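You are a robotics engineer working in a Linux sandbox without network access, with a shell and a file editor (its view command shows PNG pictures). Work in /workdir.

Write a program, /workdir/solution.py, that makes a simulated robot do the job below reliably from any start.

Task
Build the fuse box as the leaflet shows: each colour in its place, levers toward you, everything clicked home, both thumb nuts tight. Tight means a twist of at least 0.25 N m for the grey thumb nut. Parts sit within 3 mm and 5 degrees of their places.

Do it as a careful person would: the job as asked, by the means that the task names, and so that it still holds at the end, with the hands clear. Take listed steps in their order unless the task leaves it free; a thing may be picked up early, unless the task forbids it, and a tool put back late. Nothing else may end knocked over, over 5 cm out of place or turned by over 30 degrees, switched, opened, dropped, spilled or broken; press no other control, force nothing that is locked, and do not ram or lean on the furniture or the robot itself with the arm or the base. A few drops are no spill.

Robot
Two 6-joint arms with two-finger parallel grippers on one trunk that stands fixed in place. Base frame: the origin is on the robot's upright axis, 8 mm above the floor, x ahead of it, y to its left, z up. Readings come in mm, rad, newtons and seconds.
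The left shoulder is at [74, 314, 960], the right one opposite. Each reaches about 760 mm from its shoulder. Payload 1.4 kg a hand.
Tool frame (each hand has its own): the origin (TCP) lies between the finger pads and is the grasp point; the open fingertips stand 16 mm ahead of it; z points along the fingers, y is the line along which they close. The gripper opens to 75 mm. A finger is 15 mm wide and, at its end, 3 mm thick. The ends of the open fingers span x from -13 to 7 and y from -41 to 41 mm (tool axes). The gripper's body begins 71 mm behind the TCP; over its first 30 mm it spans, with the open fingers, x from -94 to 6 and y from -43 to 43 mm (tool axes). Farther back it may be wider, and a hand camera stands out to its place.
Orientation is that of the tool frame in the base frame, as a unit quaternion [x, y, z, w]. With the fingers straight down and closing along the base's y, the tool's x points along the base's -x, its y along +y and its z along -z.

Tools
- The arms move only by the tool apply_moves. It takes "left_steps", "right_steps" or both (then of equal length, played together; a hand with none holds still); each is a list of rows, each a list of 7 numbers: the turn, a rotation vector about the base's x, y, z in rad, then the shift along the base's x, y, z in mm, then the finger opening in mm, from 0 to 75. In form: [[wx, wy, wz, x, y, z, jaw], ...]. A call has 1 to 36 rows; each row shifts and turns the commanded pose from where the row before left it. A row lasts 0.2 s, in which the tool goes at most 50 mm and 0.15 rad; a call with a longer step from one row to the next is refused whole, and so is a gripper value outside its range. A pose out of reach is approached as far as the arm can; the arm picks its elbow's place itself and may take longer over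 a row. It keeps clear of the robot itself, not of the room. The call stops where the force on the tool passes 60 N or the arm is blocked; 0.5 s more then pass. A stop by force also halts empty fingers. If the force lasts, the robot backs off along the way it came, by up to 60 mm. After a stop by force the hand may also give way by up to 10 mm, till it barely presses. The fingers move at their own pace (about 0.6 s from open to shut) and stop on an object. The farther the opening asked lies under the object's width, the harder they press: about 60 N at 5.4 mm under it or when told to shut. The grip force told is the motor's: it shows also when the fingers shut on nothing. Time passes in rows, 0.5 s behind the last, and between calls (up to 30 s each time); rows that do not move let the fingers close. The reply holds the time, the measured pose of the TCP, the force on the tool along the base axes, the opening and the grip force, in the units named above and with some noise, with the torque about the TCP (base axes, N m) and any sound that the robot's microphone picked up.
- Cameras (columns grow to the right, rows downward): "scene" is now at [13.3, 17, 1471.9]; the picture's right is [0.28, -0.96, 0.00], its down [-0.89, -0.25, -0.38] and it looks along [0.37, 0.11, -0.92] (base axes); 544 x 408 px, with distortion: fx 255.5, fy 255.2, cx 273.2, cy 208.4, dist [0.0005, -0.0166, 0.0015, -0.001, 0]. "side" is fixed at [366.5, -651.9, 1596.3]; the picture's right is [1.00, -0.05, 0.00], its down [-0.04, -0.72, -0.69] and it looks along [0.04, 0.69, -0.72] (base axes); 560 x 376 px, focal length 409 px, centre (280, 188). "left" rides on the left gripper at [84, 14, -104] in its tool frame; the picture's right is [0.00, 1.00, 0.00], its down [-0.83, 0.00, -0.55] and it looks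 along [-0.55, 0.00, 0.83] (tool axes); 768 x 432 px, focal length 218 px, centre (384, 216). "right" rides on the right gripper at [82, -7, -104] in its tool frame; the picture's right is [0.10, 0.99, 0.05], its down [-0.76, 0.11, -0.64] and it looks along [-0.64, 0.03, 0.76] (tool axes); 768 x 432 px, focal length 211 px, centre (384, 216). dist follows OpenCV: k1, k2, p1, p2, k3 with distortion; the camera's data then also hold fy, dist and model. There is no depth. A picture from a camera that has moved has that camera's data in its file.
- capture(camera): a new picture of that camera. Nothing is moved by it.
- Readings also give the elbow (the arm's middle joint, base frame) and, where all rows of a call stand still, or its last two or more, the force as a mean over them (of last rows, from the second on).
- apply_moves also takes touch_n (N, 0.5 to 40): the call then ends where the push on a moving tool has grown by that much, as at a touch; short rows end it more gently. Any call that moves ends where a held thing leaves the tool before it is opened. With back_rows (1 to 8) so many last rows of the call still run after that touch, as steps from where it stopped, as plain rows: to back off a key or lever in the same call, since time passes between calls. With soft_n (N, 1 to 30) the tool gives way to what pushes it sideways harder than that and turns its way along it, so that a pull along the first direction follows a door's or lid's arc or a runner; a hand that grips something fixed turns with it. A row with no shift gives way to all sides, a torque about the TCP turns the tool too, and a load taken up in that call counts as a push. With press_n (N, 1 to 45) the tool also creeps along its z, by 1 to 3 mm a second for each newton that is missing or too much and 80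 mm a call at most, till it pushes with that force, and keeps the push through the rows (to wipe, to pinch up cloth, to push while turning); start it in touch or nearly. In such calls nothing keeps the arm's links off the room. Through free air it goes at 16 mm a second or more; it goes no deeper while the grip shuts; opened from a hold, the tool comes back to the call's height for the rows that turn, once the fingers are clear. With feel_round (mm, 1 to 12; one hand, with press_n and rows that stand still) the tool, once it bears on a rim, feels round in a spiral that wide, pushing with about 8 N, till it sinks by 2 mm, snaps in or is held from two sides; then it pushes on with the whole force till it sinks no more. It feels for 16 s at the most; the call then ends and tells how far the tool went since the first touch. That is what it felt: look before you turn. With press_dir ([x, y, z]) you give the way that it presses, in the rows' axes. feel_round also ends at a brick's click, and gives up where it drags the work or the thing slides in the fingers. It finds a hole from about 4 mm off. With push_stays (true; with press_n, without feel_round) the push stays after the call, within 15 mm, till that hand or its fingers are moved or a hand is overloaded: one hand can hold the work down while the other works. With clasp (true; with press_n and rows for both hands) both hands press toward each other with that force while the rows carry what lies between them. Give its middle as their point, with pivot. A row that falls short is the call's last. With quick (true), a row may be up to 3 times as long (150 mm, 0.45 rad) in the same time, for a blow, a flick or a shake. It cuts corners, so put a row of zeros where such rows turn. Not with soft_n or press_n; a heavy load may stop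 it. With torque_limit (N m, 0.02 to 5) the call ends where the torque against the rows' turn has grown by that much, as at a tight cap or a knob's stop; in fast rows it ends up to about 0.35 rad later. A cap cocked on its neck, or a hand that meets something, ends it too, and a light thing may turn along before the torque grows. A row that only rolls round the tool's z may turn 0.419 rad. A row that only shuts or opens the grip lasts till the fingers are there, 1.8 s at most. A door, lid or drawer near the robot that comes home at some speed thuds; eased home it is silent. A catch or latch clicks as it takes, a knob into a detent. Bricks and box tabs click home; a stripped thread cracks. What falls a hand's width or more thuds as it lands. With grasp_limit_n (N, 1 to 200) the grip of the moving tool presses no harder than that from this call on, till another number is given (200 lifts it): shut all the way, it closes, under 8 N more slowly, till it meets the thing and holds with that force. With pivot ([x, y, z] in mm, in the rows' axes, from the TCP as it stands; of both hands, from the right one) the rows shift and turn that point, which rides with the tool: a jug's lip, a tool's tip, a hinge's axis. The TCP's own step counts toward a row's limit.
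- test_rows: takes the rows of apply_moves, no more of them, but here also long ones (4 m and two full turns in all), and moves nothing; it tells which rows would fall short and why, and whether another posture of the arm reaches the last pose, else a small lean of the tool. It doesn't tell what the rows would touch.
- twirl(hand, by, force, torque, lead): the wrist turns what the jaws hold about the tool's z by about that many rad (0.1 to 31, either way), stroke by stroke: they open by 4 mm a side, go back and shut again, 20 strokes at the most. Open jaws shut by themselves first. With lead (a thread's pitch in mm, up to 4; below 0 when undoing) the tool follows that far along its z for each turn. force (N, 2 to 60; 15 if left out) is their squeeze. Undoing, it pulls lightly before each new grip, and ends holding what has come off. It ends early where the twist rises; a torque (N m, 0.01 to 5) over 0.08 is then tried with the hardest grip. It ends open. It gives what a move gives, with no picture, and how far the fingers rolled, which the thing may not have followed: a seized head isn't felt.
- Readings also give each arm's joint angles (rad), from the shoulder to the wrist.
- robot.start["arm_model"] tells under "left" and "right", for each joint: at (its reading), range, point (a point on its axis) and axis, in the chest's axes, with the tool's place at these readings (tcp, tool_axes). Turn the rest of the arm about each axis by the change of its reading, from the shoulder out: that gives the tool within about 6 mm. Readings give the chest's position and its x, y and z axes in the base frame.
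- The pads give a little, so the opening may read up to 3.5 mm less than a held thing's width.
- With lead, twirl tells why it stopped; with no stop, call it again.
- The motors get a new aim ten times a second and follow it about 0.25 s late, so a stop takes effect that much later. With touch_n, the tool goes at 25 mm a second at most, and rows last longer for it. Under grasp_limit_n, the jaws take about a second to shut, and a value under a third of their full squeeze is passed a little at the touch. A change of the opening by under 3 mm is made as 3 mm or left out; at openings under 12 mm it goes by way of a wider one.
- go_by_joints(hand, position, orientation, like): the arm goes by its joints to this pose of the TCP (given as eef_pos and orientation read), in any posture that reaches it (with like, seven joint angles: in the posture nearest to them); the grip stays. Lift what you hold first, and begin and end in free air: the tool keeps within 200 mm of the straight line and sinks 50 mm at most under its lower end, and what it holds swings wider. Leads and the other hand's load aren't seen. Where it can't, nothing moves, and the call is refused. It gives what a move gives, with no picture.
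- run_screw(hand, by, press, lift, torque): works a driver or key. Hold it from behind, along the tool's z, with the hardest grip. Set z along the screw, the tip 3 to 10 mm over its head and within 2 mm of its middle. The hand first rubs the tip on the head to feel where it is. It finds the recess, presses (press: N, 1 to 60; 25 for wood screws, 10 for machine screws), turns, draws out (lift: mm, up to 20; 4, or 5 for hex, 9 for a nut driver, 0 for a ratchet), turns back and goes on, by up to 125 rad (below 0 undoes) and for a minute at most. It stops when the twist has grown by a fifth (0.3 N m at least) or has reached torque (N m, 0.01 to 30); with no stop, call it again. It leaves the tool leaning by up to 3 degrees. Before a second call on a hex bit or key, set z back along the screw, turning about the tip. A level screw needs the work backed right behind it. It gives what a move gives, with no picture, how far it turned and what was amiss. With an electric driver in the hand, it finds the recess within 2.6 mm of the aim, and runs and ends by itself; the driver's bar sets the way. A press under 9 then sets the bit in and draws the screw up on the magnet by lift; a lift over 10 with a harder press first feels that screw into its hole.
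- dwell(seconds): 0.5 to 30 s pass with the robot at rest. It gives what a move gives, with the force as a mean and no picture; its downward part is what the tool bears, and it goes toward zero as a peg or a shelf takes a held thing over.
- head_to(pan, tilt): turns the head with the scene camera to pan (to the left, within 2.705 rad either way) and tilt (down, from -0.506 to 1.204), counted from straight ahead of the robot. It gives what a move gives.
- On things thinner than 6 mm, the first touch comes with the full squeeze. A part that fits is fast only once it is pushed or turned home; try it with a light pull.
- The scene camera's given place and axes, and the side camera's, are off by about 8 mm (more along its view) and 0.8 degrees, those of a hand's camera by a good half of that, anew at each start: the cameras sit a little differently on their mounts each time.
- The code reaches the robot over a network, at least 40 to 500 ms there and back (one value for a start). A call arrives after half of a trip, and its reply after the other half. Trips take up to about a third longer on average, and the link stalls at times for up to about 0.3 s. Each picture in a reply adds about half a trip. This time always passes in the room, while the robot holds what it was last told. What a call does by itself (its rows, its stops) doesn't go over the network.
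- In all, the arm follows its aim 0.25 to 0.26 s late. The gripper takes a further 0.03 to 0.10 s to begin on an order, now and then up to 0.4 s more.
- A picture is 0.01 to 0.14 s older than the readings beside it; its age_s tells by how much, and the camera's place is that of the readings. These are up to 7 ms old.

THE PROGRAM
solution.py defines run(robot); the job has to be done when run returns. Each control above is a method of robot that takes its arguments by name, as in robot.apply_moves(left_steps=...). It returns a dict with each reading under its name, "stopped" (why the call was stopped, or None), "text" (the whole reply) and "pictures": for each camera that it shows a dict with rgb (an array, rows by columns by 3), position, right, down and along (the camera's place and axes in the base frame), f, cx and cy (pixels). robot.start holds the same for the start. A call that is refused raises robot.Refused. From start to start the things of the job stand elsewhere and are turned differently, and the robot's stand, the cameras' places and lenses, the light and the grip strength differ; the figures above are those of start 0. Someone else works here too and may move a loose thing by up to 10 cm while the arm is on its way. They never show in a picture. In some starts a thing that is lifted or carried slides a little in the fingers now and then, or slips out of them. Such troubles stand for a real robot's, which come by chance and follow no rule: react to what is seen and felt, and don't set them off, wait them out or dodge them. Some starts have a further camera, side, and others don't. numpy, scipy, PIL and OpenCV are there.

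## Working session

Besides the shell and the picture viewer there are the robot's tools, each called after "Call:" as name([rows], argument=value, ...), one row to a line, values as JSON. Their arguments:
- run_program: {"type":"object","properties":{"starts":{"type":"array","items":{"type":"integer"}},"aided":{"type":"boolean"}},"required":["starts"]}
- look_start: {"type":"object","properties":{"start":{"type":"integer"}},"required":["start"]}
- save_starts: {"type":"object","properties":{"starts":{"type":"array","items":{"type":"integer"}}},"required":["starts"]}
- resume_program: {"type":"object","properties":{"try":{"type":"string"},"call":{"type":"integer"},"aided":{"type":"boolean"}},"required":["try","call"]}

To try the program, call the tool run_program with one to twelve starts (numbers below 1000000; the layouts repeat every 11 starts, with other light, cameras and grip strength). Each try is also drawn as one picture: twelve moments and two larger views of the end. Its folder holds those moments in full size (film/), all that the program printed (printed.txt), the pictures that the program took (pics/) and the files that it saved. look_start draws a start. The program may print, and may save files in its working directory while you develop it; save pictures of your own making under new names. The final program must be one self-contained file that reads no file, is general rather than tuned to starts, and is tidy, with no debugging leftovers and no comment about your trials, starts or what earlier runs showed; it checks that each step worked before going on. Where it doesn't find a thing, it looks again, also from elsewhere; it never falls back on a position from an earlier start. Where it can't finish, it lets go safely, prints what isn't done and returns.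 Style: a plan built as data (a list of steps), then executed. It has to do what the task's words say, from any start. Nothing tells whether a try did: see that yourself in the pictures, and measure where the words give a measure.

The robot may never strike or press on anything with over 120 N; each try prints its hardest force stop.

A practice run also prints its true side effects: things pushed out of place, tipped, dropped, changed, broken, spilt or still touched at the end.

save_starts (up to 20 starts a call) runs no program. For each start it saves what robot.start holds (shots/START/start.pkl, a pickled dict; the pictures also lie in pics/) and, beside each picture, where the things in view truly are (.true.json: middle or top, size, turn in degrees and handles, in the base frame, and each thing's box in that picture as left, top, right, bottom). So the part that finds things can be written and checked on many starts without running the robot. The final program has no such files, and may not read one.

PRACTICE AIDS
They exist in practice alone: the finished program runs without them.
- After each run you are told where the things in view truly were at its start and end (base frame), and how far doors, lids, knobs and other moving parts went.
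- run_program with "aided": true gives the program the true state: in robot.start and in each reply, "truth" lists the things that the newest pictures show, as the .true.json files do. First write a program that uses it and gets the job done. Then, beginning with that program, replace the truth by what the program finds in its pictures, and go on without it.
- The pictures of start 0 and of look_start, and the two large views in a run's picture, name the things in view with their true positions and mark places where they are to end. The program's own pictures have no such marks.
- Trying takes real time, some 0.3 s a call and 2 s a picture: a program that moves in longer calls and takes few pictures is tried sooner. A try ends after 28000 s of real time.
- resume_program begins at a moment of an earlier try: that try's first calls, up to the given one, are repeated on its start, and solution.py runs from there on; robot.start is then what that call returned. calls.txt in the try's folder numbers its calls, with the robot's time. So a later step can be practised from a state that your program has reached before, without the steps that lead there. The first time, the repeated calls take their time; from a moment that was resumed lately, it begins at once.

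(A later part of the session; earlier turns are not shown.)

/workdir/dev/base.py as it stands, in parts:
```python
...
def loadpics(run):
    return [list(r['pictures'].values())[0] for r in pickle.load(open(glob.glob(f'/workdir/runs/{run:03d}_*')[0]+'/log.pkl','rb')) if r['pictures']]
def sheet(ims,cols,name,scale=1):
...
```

View /workdir/v/a.png

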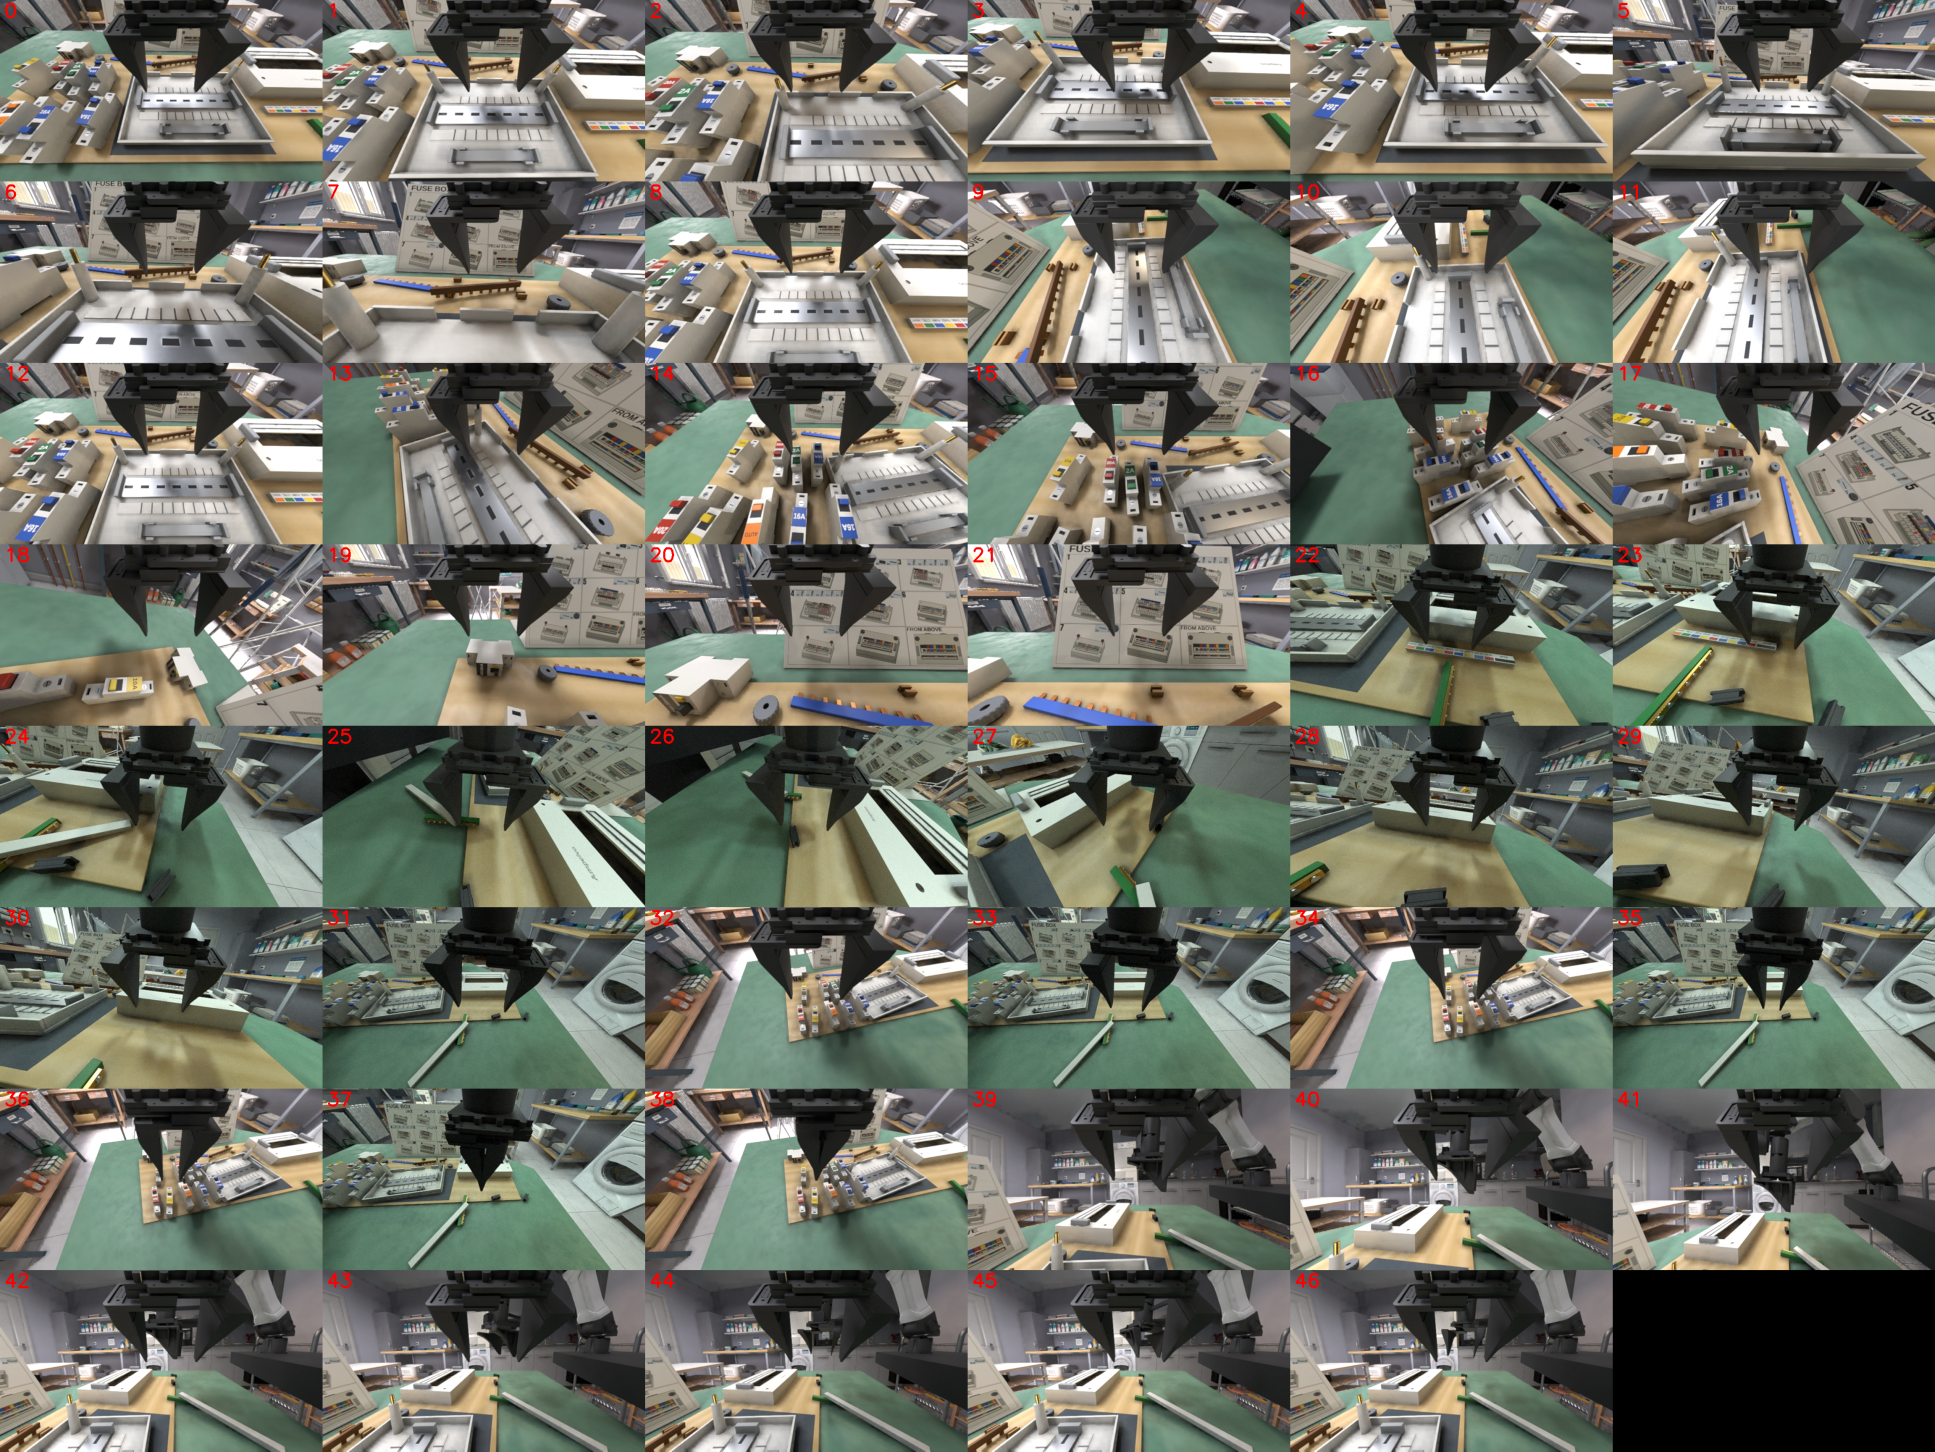

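```bash
cd /workdir; cat >> dev/base.py <<'EOF'
def zoom(img,x0,y0,x1,y1,s,grid=20,gain=1,gamma=1):
    o=cv2.resize(np.ascontiguousarray(img[y0:y1,x0:x1]),None,fx=s,fy=s,interpolation=cv2.INTER_CUBIC)
    o=np.clip(255*(o/255.*gain)**gamma,0,255).astype(np.uint8)
    if grid:
        for x in range((x0//grid+1)*grid,x1,grid):
            X=int((x-x0+.5)*s); cv2.line(o,(X,0),(X,8),(255,0,0),1); cv2.putText(o,str(x),(X-12,20),0,.4,(255,0,0),1)
            for y in range((y0//grid+1)*grid,y1,grid): cv2.circle(o,(X,int((y-y0+.5)*s)),1,(255,0,0),-1)
        for y in range((y0//grid+1)*grid,y1,grid):
            Y=int((y-y0+.5)*s); cv2.line(o,(0,Y),(8,Y),(255,0,0),1); cv2.putText(o,str(y),(10,Y+4),0,.4,(255,0,0),1)
    return o
def flip(p):
    q=dict(p); q['rgb']=np.ascontiguousarray(p['rgb'][::-1,::-1]); q['right']=-p['right']; q['down']=-p['down']; return q
EOF
cat > /tmp/a.py <<'EOF'
import sys; sys.path.insert(0,'/workdir/dev')
from base import *
P=[flip(p) for p in loadpics(6)]
sheet([zoom(P[1]['rgb'],150,170,720,432,3),zoom(P[5]['rgb'],150,170,720,432,3)],1,'a')
sheet([zoom(P[10]['rgb'],200,170,620,432,3.5),zoom(P[7]['rgb'],0,230,768,400,2.2)],1,'b')
EOF
python3 /tmp/a.py
```

```text
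(no output)
```

View /workdir/v/a.png

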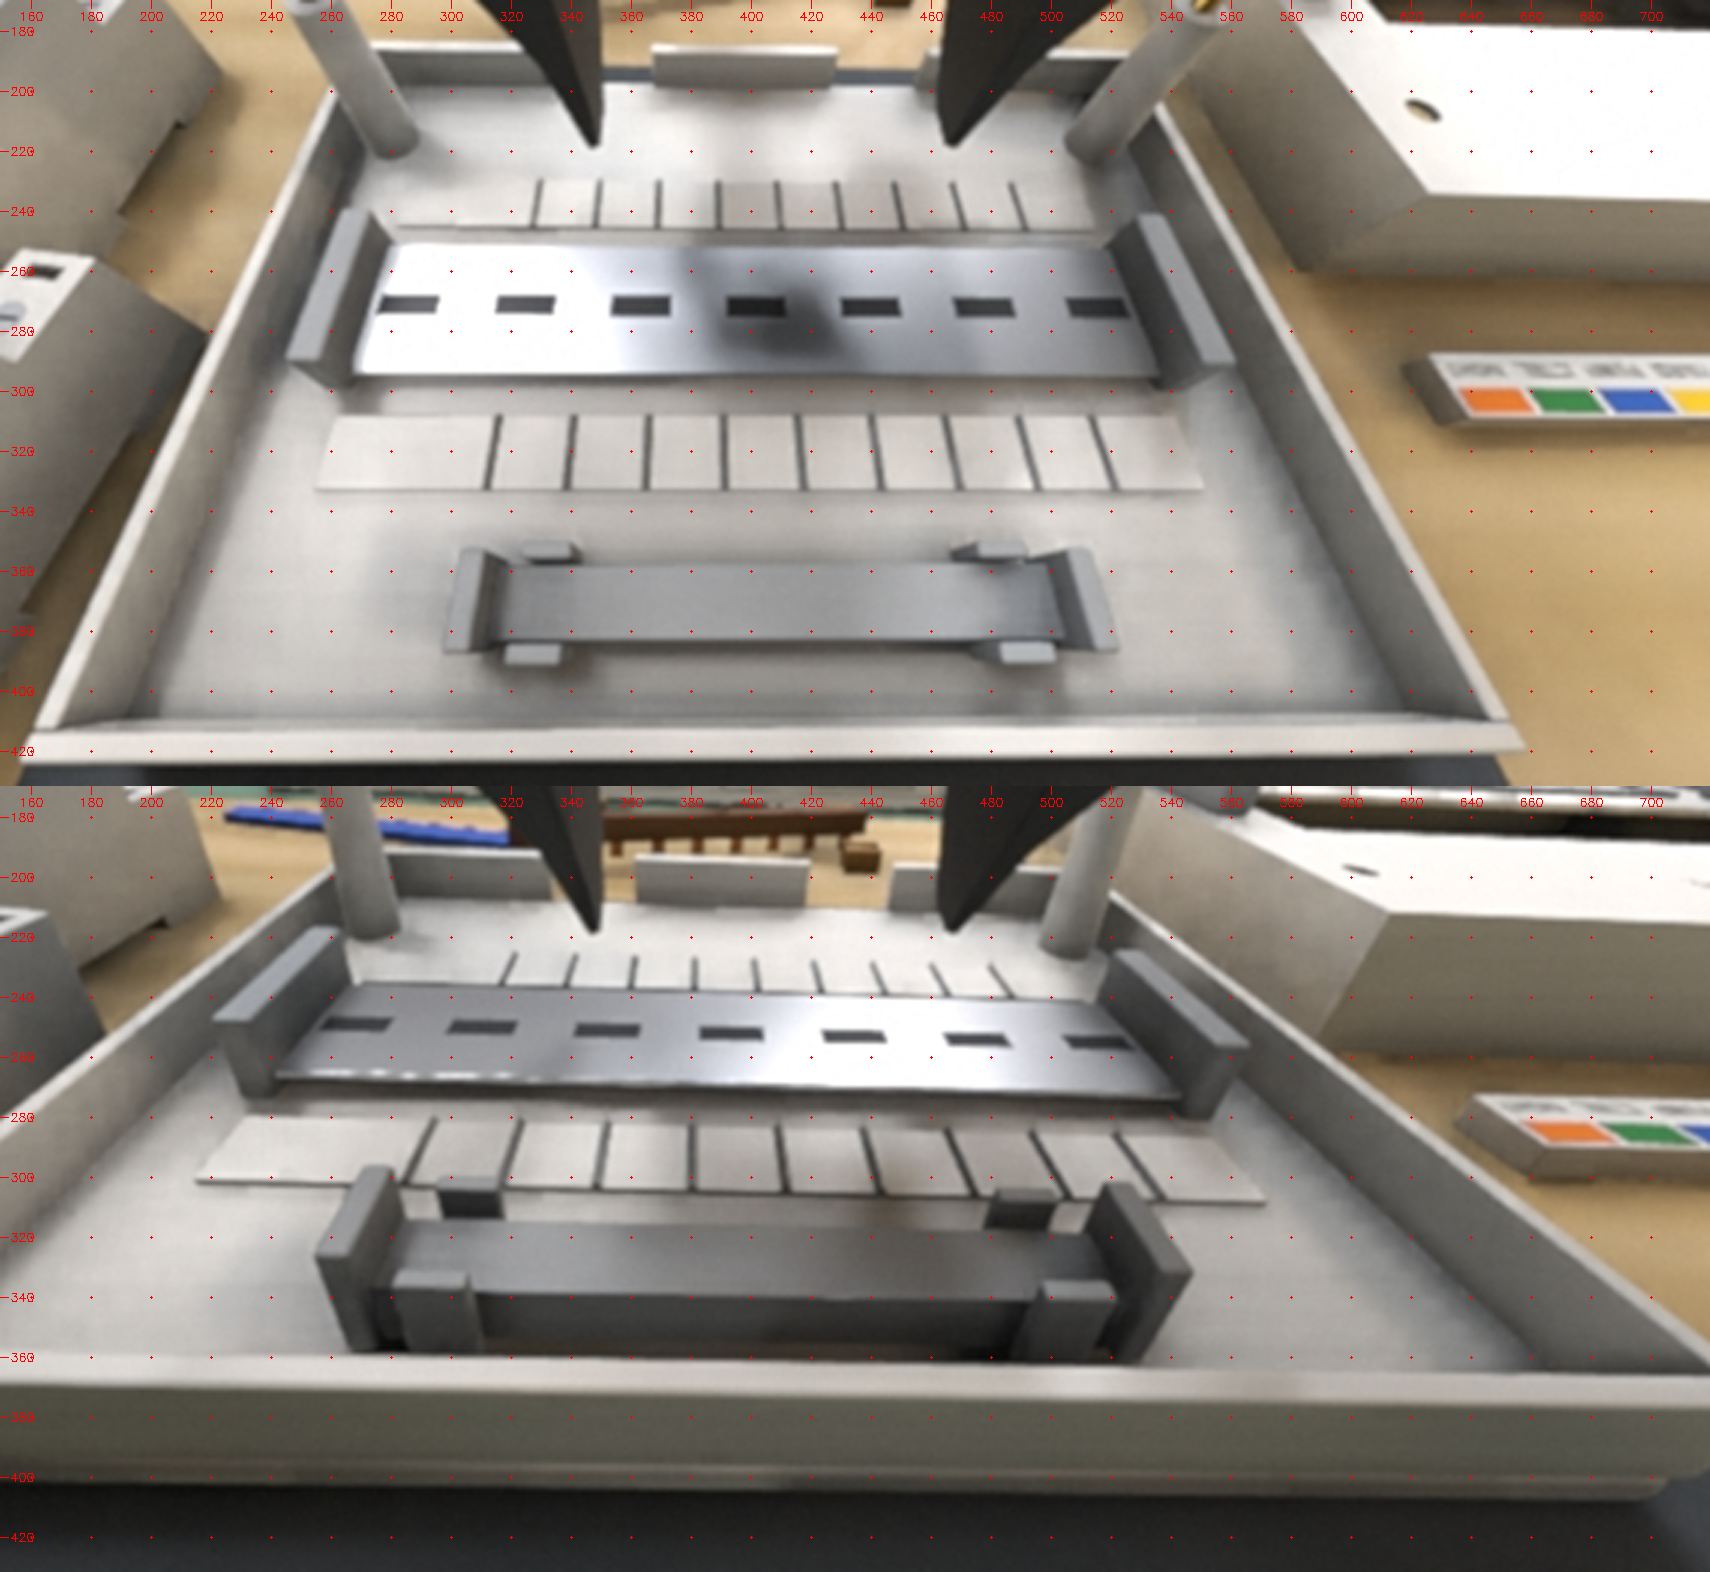

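View /workdir/v/b.png

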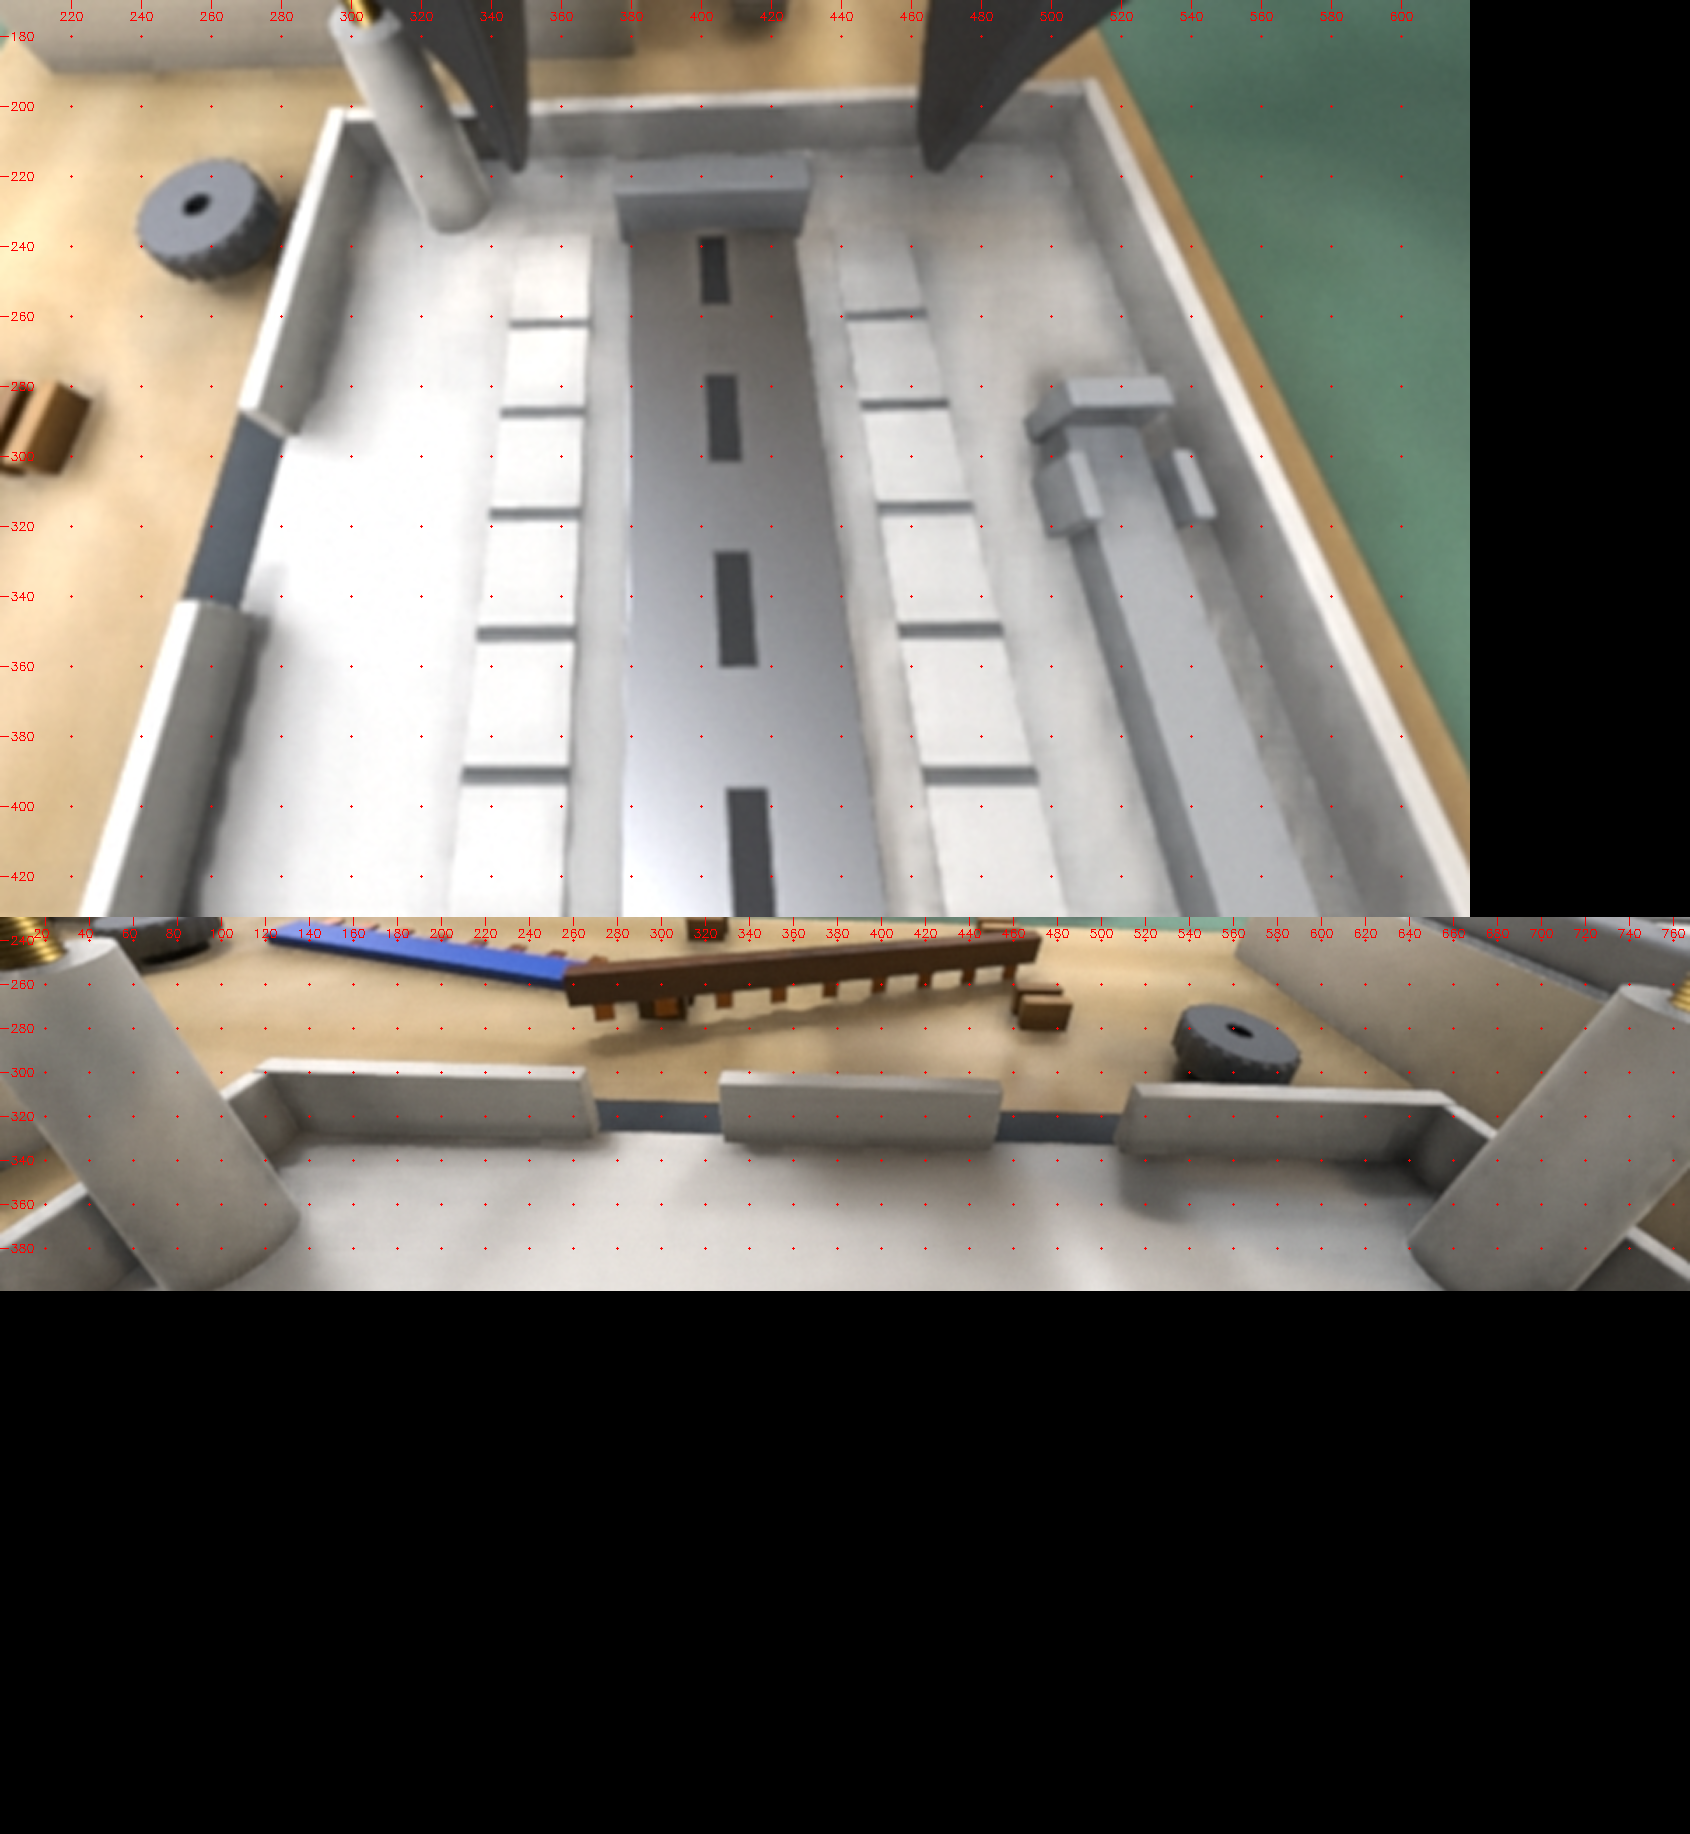

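```bash
cd /workdir; cat > dev/ba.py <<'EOF'
import sys; sys.path.insert(0,'/workdir/dev')
from base import *
from scipy.optimize import least_squares
def ba(P,obs,par,fixed,O,Rw):
    names=[k for k in par if k not in fixed]; ids=list(obs)
    def cams(x):
        out={}
        for j,i in enumerate(ids):
            p=P[i]; d=x[len(names)+6*j:len(names)+6*j+6]
            out[i]=(Rw.T@(p['position']-O)+d[:3],Rot.from_rotvec(d[3:]).as_matrix()@Rw.T@np.c_[p['right'],p['down'],p['along']])
        return out
    def f(x):
        e=dict(par); e.update(zip(names,x)); r=[]; C=cams(x)
        for j,i in enumerate(ids):
            s,x0,y0,oy,pts=obs[i]; c,R=C[i]
            for ex,(X,Y) in pts.items():
                q=R.T@(np.array(eval(ex,{},e),float)-c)
                r+=[P[i]['f']*q[0]/q[2]+384-(x0+X/s),P[i]['f']*q[1]/q[2]+216-(y0+(Y-oy)/s)]
            d=x[len(names)+6*j:len(names)+6*j+6]; r+=list(d[:3]/200)+list(d[3:]/1)
        r+=list((x[:len(names)]-[par[k] for k in names])/100)
        return np.array(r)
    s=least_squares(f,np.r_[[par[k] for k in names],np.zeros(6*len(ids))],loss='soft_l1')
    print('rms',np.sqrt(np.mean(s.fun**2)),np.abs(s.fun).max()); print({k:round(float(v),1) for k,v in zip(names,s.x)})
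    for j,i in enumerate(ids): d=s.x[len(names)+6*j:][:6]; print(i,d[:3],np.degrees(d[3:]))
    return cams(s.x)
if __name__=='__main__':
    P=[flip(p) for p in loadpics(6)]
    obs={1:(3,150,170,0,{'-W,-D,H':(19,762),'W,-D,H':(1526,748),'-W+t,-D+t,H':(55,729),'W-t,-D+t,H':(1492,721),'-m,D-t,H':(652,53),'m,D-t,H':(836,55),'-m,D-t,F':(654,86),'m,D-t,F':(833,88),
    '-L,ry-rw,r':(355,373),'L,ry-rw,r':(1160,376),'-L,ry+rw,r':(398,244),'L,ry+rw,r':(1108,250),'-3*sp,ry,r':(408,304),'0,ry,r':(756,307),'3*sp,ry,r':(1097,308),'-sl,ry+sw,r':(727,297),'sl,ry-sw,r':(786,317),
    '-3.5*p,ry-t0,F+.3':(499,415),'-3.5*p,ry-t1,F+.3':(488,489),'4.5*p,ry-t0,F+.3':(1093,416),'4.5*p,ry-t1,F+.3':(1114,489),'-3.5*p,ry+t1,F+.3':(541,180),'-3.5*p,ry+t0,F+.3':(535,227),'4.5*p,ry+t1,F+.3':(1011,182),'4.5*p,ry+t0,F+.3':(1027,229),
    '-L2,ry+sy,sz':(342,209),'-L,ry+sy,sz':(366,210),'-L,ry-sy,sz':(318,359),'-L2,ry-sy,sz':(286,359),'L,ry+sy,sz':(1137,215),'L2,ry+sy,sz':(1161,215),'L2,ry-sy,sz':(1233,364),'L,ry-sy,sz':(1203,364),
    '-E2,ey+ew,ez':(461,548),'-E,ey+ew,ez':(483,548),'-E,ey-ew,ez':(470,650),'-E2,ey-ew,ez':(443,650),'E,ey+ew,ez':(1066,548),'E2,ey+ew,ez':(1090,548),'E2,ey-ew,ez':(1119,650),'E,ey-ew,ez':(1092,650),
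    '-E,ey-bw,bz':(494,641),'E,ey-bw,bz':(1064,640),'-E,ey+bw,bz':(503,564),'E,ey+bw,bz':(1046,563),'-c2,ey-cw,cz':(506,645),'-c1,ey-cw,cz':(561,645),'-c1,ey-cw2,cz':(560,663),'-c2,ey-cw2,cz':(504,663),'-c2,ey+cw2,cz':(524,541),'-c1,ey+cw,cz':(572,557),'-px,py,F':(389,140),'px,py,F':(1094,144)}),
    5:(3,150,170,786,{'-L,ry-rw,r':(275,1076),'L,ry-rw,r':(1184,1098),'-L,ry+rw,r':(352,983),'L,ry+rw,r':(1100,1000),'-3*sp,ry,r':(354,1024),'0,ry,r':(731,1032),'3*sp,ry,r':(1098,1043),
    '-3.5*p,ry-t0,F+.3':(434,1119),'-3.5*p,ry-t1,F+.3':(402,1183),'4.5*p,ry-t0,F+.3':(1117,1133),'4.5*p,ry-t1,F+.3':(1164,1201),'-3.5*p,ry+t1,F+.3':(515,953),'4.5*p,ry+t1,F+.3':(992,964),
    '-L2,ry+sy,sz':(315,926),'-L,ry+sy,sz':(338,927),'-L,ry-sy,sz':(250,1020),'-L2,ry-sy,sz':(214,1019),'L,ry+sy,sz':(1112,950),'L2,ry+sy,sz':(1135,951),'L2,ry-sy,sz':(1248,1044),'L,ry-sy,sz':(1216,1044),
    '-E2,ey+ew,ez':(365,1165),'-E,ey+ew,ez':(392,1166),'-E,ey-ew,ez':(348,1256),'-E2,ey-ew,ez':(316,1255),'E,ey+ew,ez':(1108,1183),'E2,ey+ew,ez':(1133,1183),'E2,ey-ew,ez':(1193,1271),'E,ey-ew,ez':(1163,1271),
    '-E,ey+bw,bz':(402,1219),'E,ey+bw,bz':(1087,1231),'-c2,ey-cw,cz':(398,1270),'-c1,ey-cw,cz':(469,1271),'-c1,ey-cw2,cz':(466,1288),'-c2,ey-cw2,cz':(394,1287),'-c2,ey+cw2,cz':(440,1177),'-c1,ey+cw,cz':(499,1191),
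    '-m,D-t,H':(636,859),'m,D-t,H':(807,864),'-m,D-t,F':(638,901),'m,D-t,F':(805,906)}),
    10:(3.5,200,170,0,{'W,D,H':(330,108),'W,-D,H':(1094,78),'L,ry+sy,sz':(614,192),'L,ry-sy,sz':(810,188),'E2,ey+ew,ez':(1066,379),'E2,ey-ew,ez':(1166,377),'E,ey-ew,ez':(1173,403),'E,ey+ew,ez':(1071,405),
    '3*sp,ry,r':(712,270),'2*sp,ry,r':(722,417),'sp,ry,r':(736,607),'4.5*p,ry+t1,F+.3':(510,325),'4.5*p,ry+t0,F+.3':(590,323),'4.5*p,ry-t0,F+.3':(845,316),'4.5*p,ry-t1,F+.3':(926,314),
    'm2,D,H':(238,408),'m2,D-t,H':(254,409),'m,D,H':(176,601),'m,D-t,H':(196,601),'px,py,F':(457,207),'px,py,pz':(364,18),'c2,ey+cw2,cz':(1066,452),'c1,ey+cw,cz':(1103,517),'c2,ey-cw,cz':(1174,450),'c1,ey-cw2,cz':(1216,517)})}
    par=dict(W=124,D=82,H=20,t=3,m=30,m2=57,F=5,L=96,L2=102,ry=0,rw=17,r=12,sp=29,sl=7,sw=2.5,p=17.5,t0=25,t1=40,sy=20,sz=24,E=54,E2=58,ey=-60,ew=9,ez=20,bw=6,bz=12,c1=40,c2=50,cw=6,cw2=9,cz=18,px=108,py=66,pz=60)
    C=ba(P,obs,par,['W','F'],np.array([466,180,741.]),Rot.from_euler('z',-78.5,degrees=True).as_matrix())
    pickle.dump(C,open('/tmp/cams.pkl','wb'))
EOF
python3 dev/ba.py
cat > /tmp/a.py <<'EOF'
import sys; sys.path.insert(0,'/workdir/dev')
from base import *
P=[flip(p) for p in loadpics(6)]; Q=[flip(p) for p in loadpics(4)]
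sheet([zoom(P[17]['rgb'],0,170,400,400,4)[:, :],zoom(Q[7]['rgb'],40,260,440,420,4)],1,'a')
EOF
python3 /tmp/a.py
```

```text
rms 0.500180040012994 3.034400588303299
{'D': 81.8, 'H': 20.3, 't': 3.5, 'm': 29.1, 'm2': 57.6, 'L': 96.2, 'L2': 102.8, 'ry': -0.3, 'rw': 17.1, 'r': 9.4, 'sp': 29.1, 'sl': 7.3, 'sw': 2.6, 'p': 17.4, 't0': 25.0, 't1': 40.6, 'sy': 18.7, 'sz': 24.5, 'E': 54.0, 'E2': 58.2, 'ey': -60.9, 'ew': 7.3, 'ez': 24.3, 'bw': 6.0, 'bz': 14.0, 'c1': 38.8, 'c2': 48.3, 'cw': 6.6, 'cw2': 9.0, 'cz': 20.4, 'px': 108.4, 'py': 55.7, 'pz': 60.7}
1 [ 0.003 -4.941 -8.812] [ 3.481 -0.949  0.212]
5 [ 0.885 -3.811 -5.36 ] [ 3.32  -2.096  0.14 ]
10 [ 0.668 -9.304 -5.921] [ 3.67  -2.926  0.152]
```

View /workdir/v/a.png

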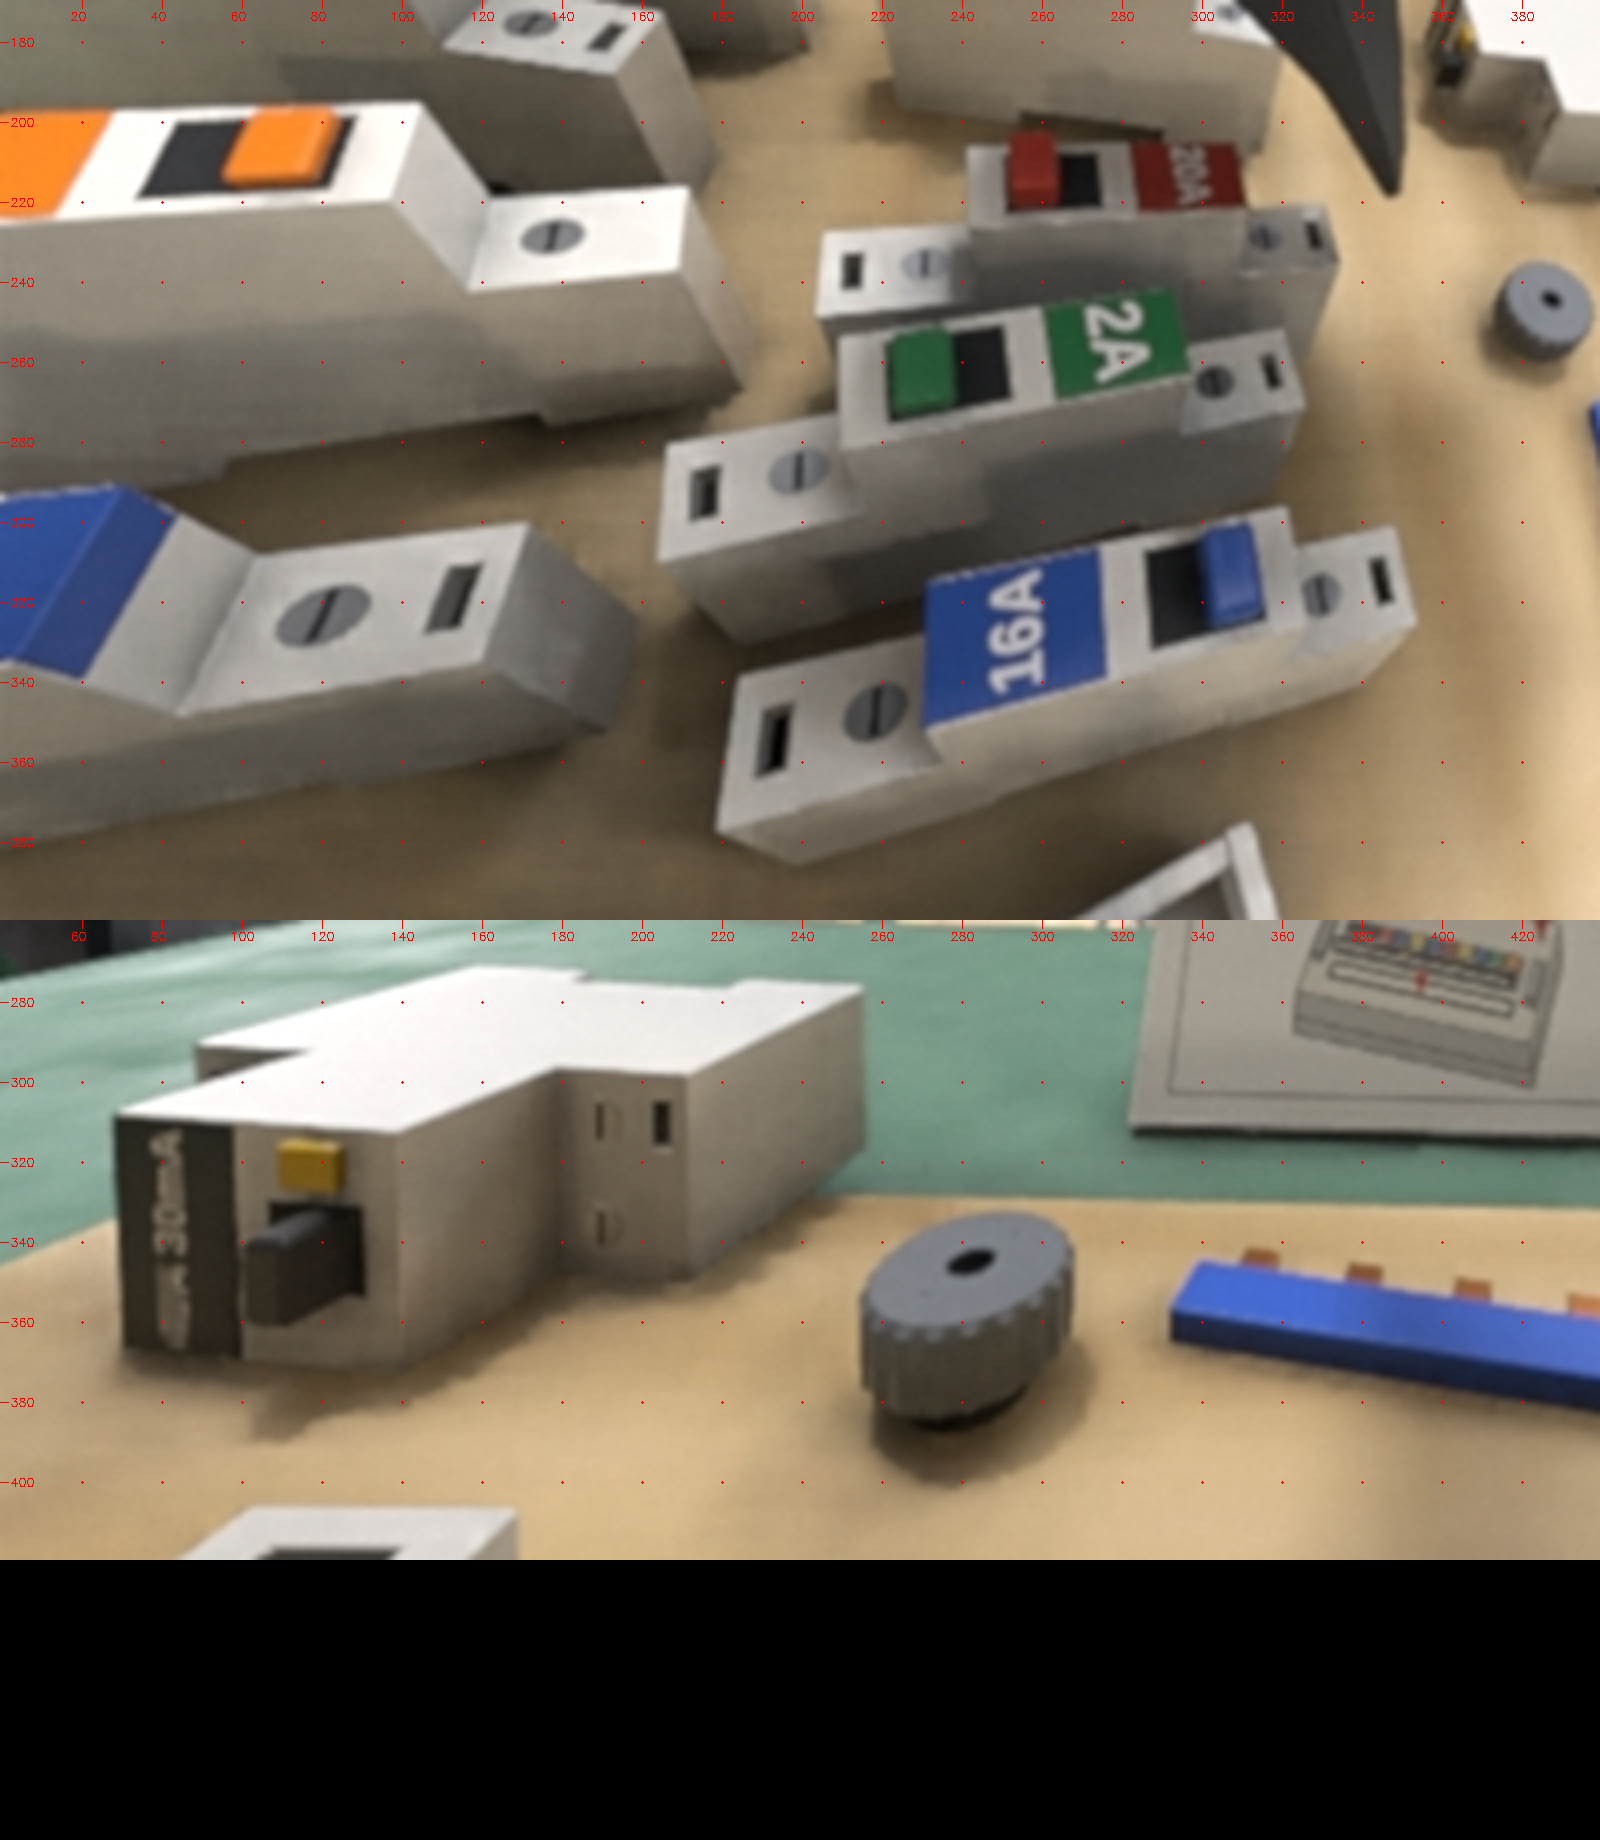

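```bash
cd /workdir; cat > /tmp/a.py <<'EOF'
import sys; sys.path.insert(0,'/workdir/dev')
from base import *
P=[flip(p) for p in loadpics(6)]; Q=[flip(p) for p in loadpics(4)]
sheet([zoom(Q[1]['rgb'],230,0,610,230,2.5,gamma=.55),zoom(P[36]['rgb'],230,0,610,230,2.5,gamma=.55),zoom(P[38]['rgb'],230,0,610,230,2.5,gamma=.55),zoom(P[31]['rgb'],200,40,580,270,2.5,gamma=.5),zoom(P[46]['rgb'],340,60,530,175+60,4,gamma=.5),zoom(P[41]['rgb'],320,100,510,290,4,gamma=.5)],2,'a')
EOF
python3 /tmp/a.py
```

```text
(no output)
```

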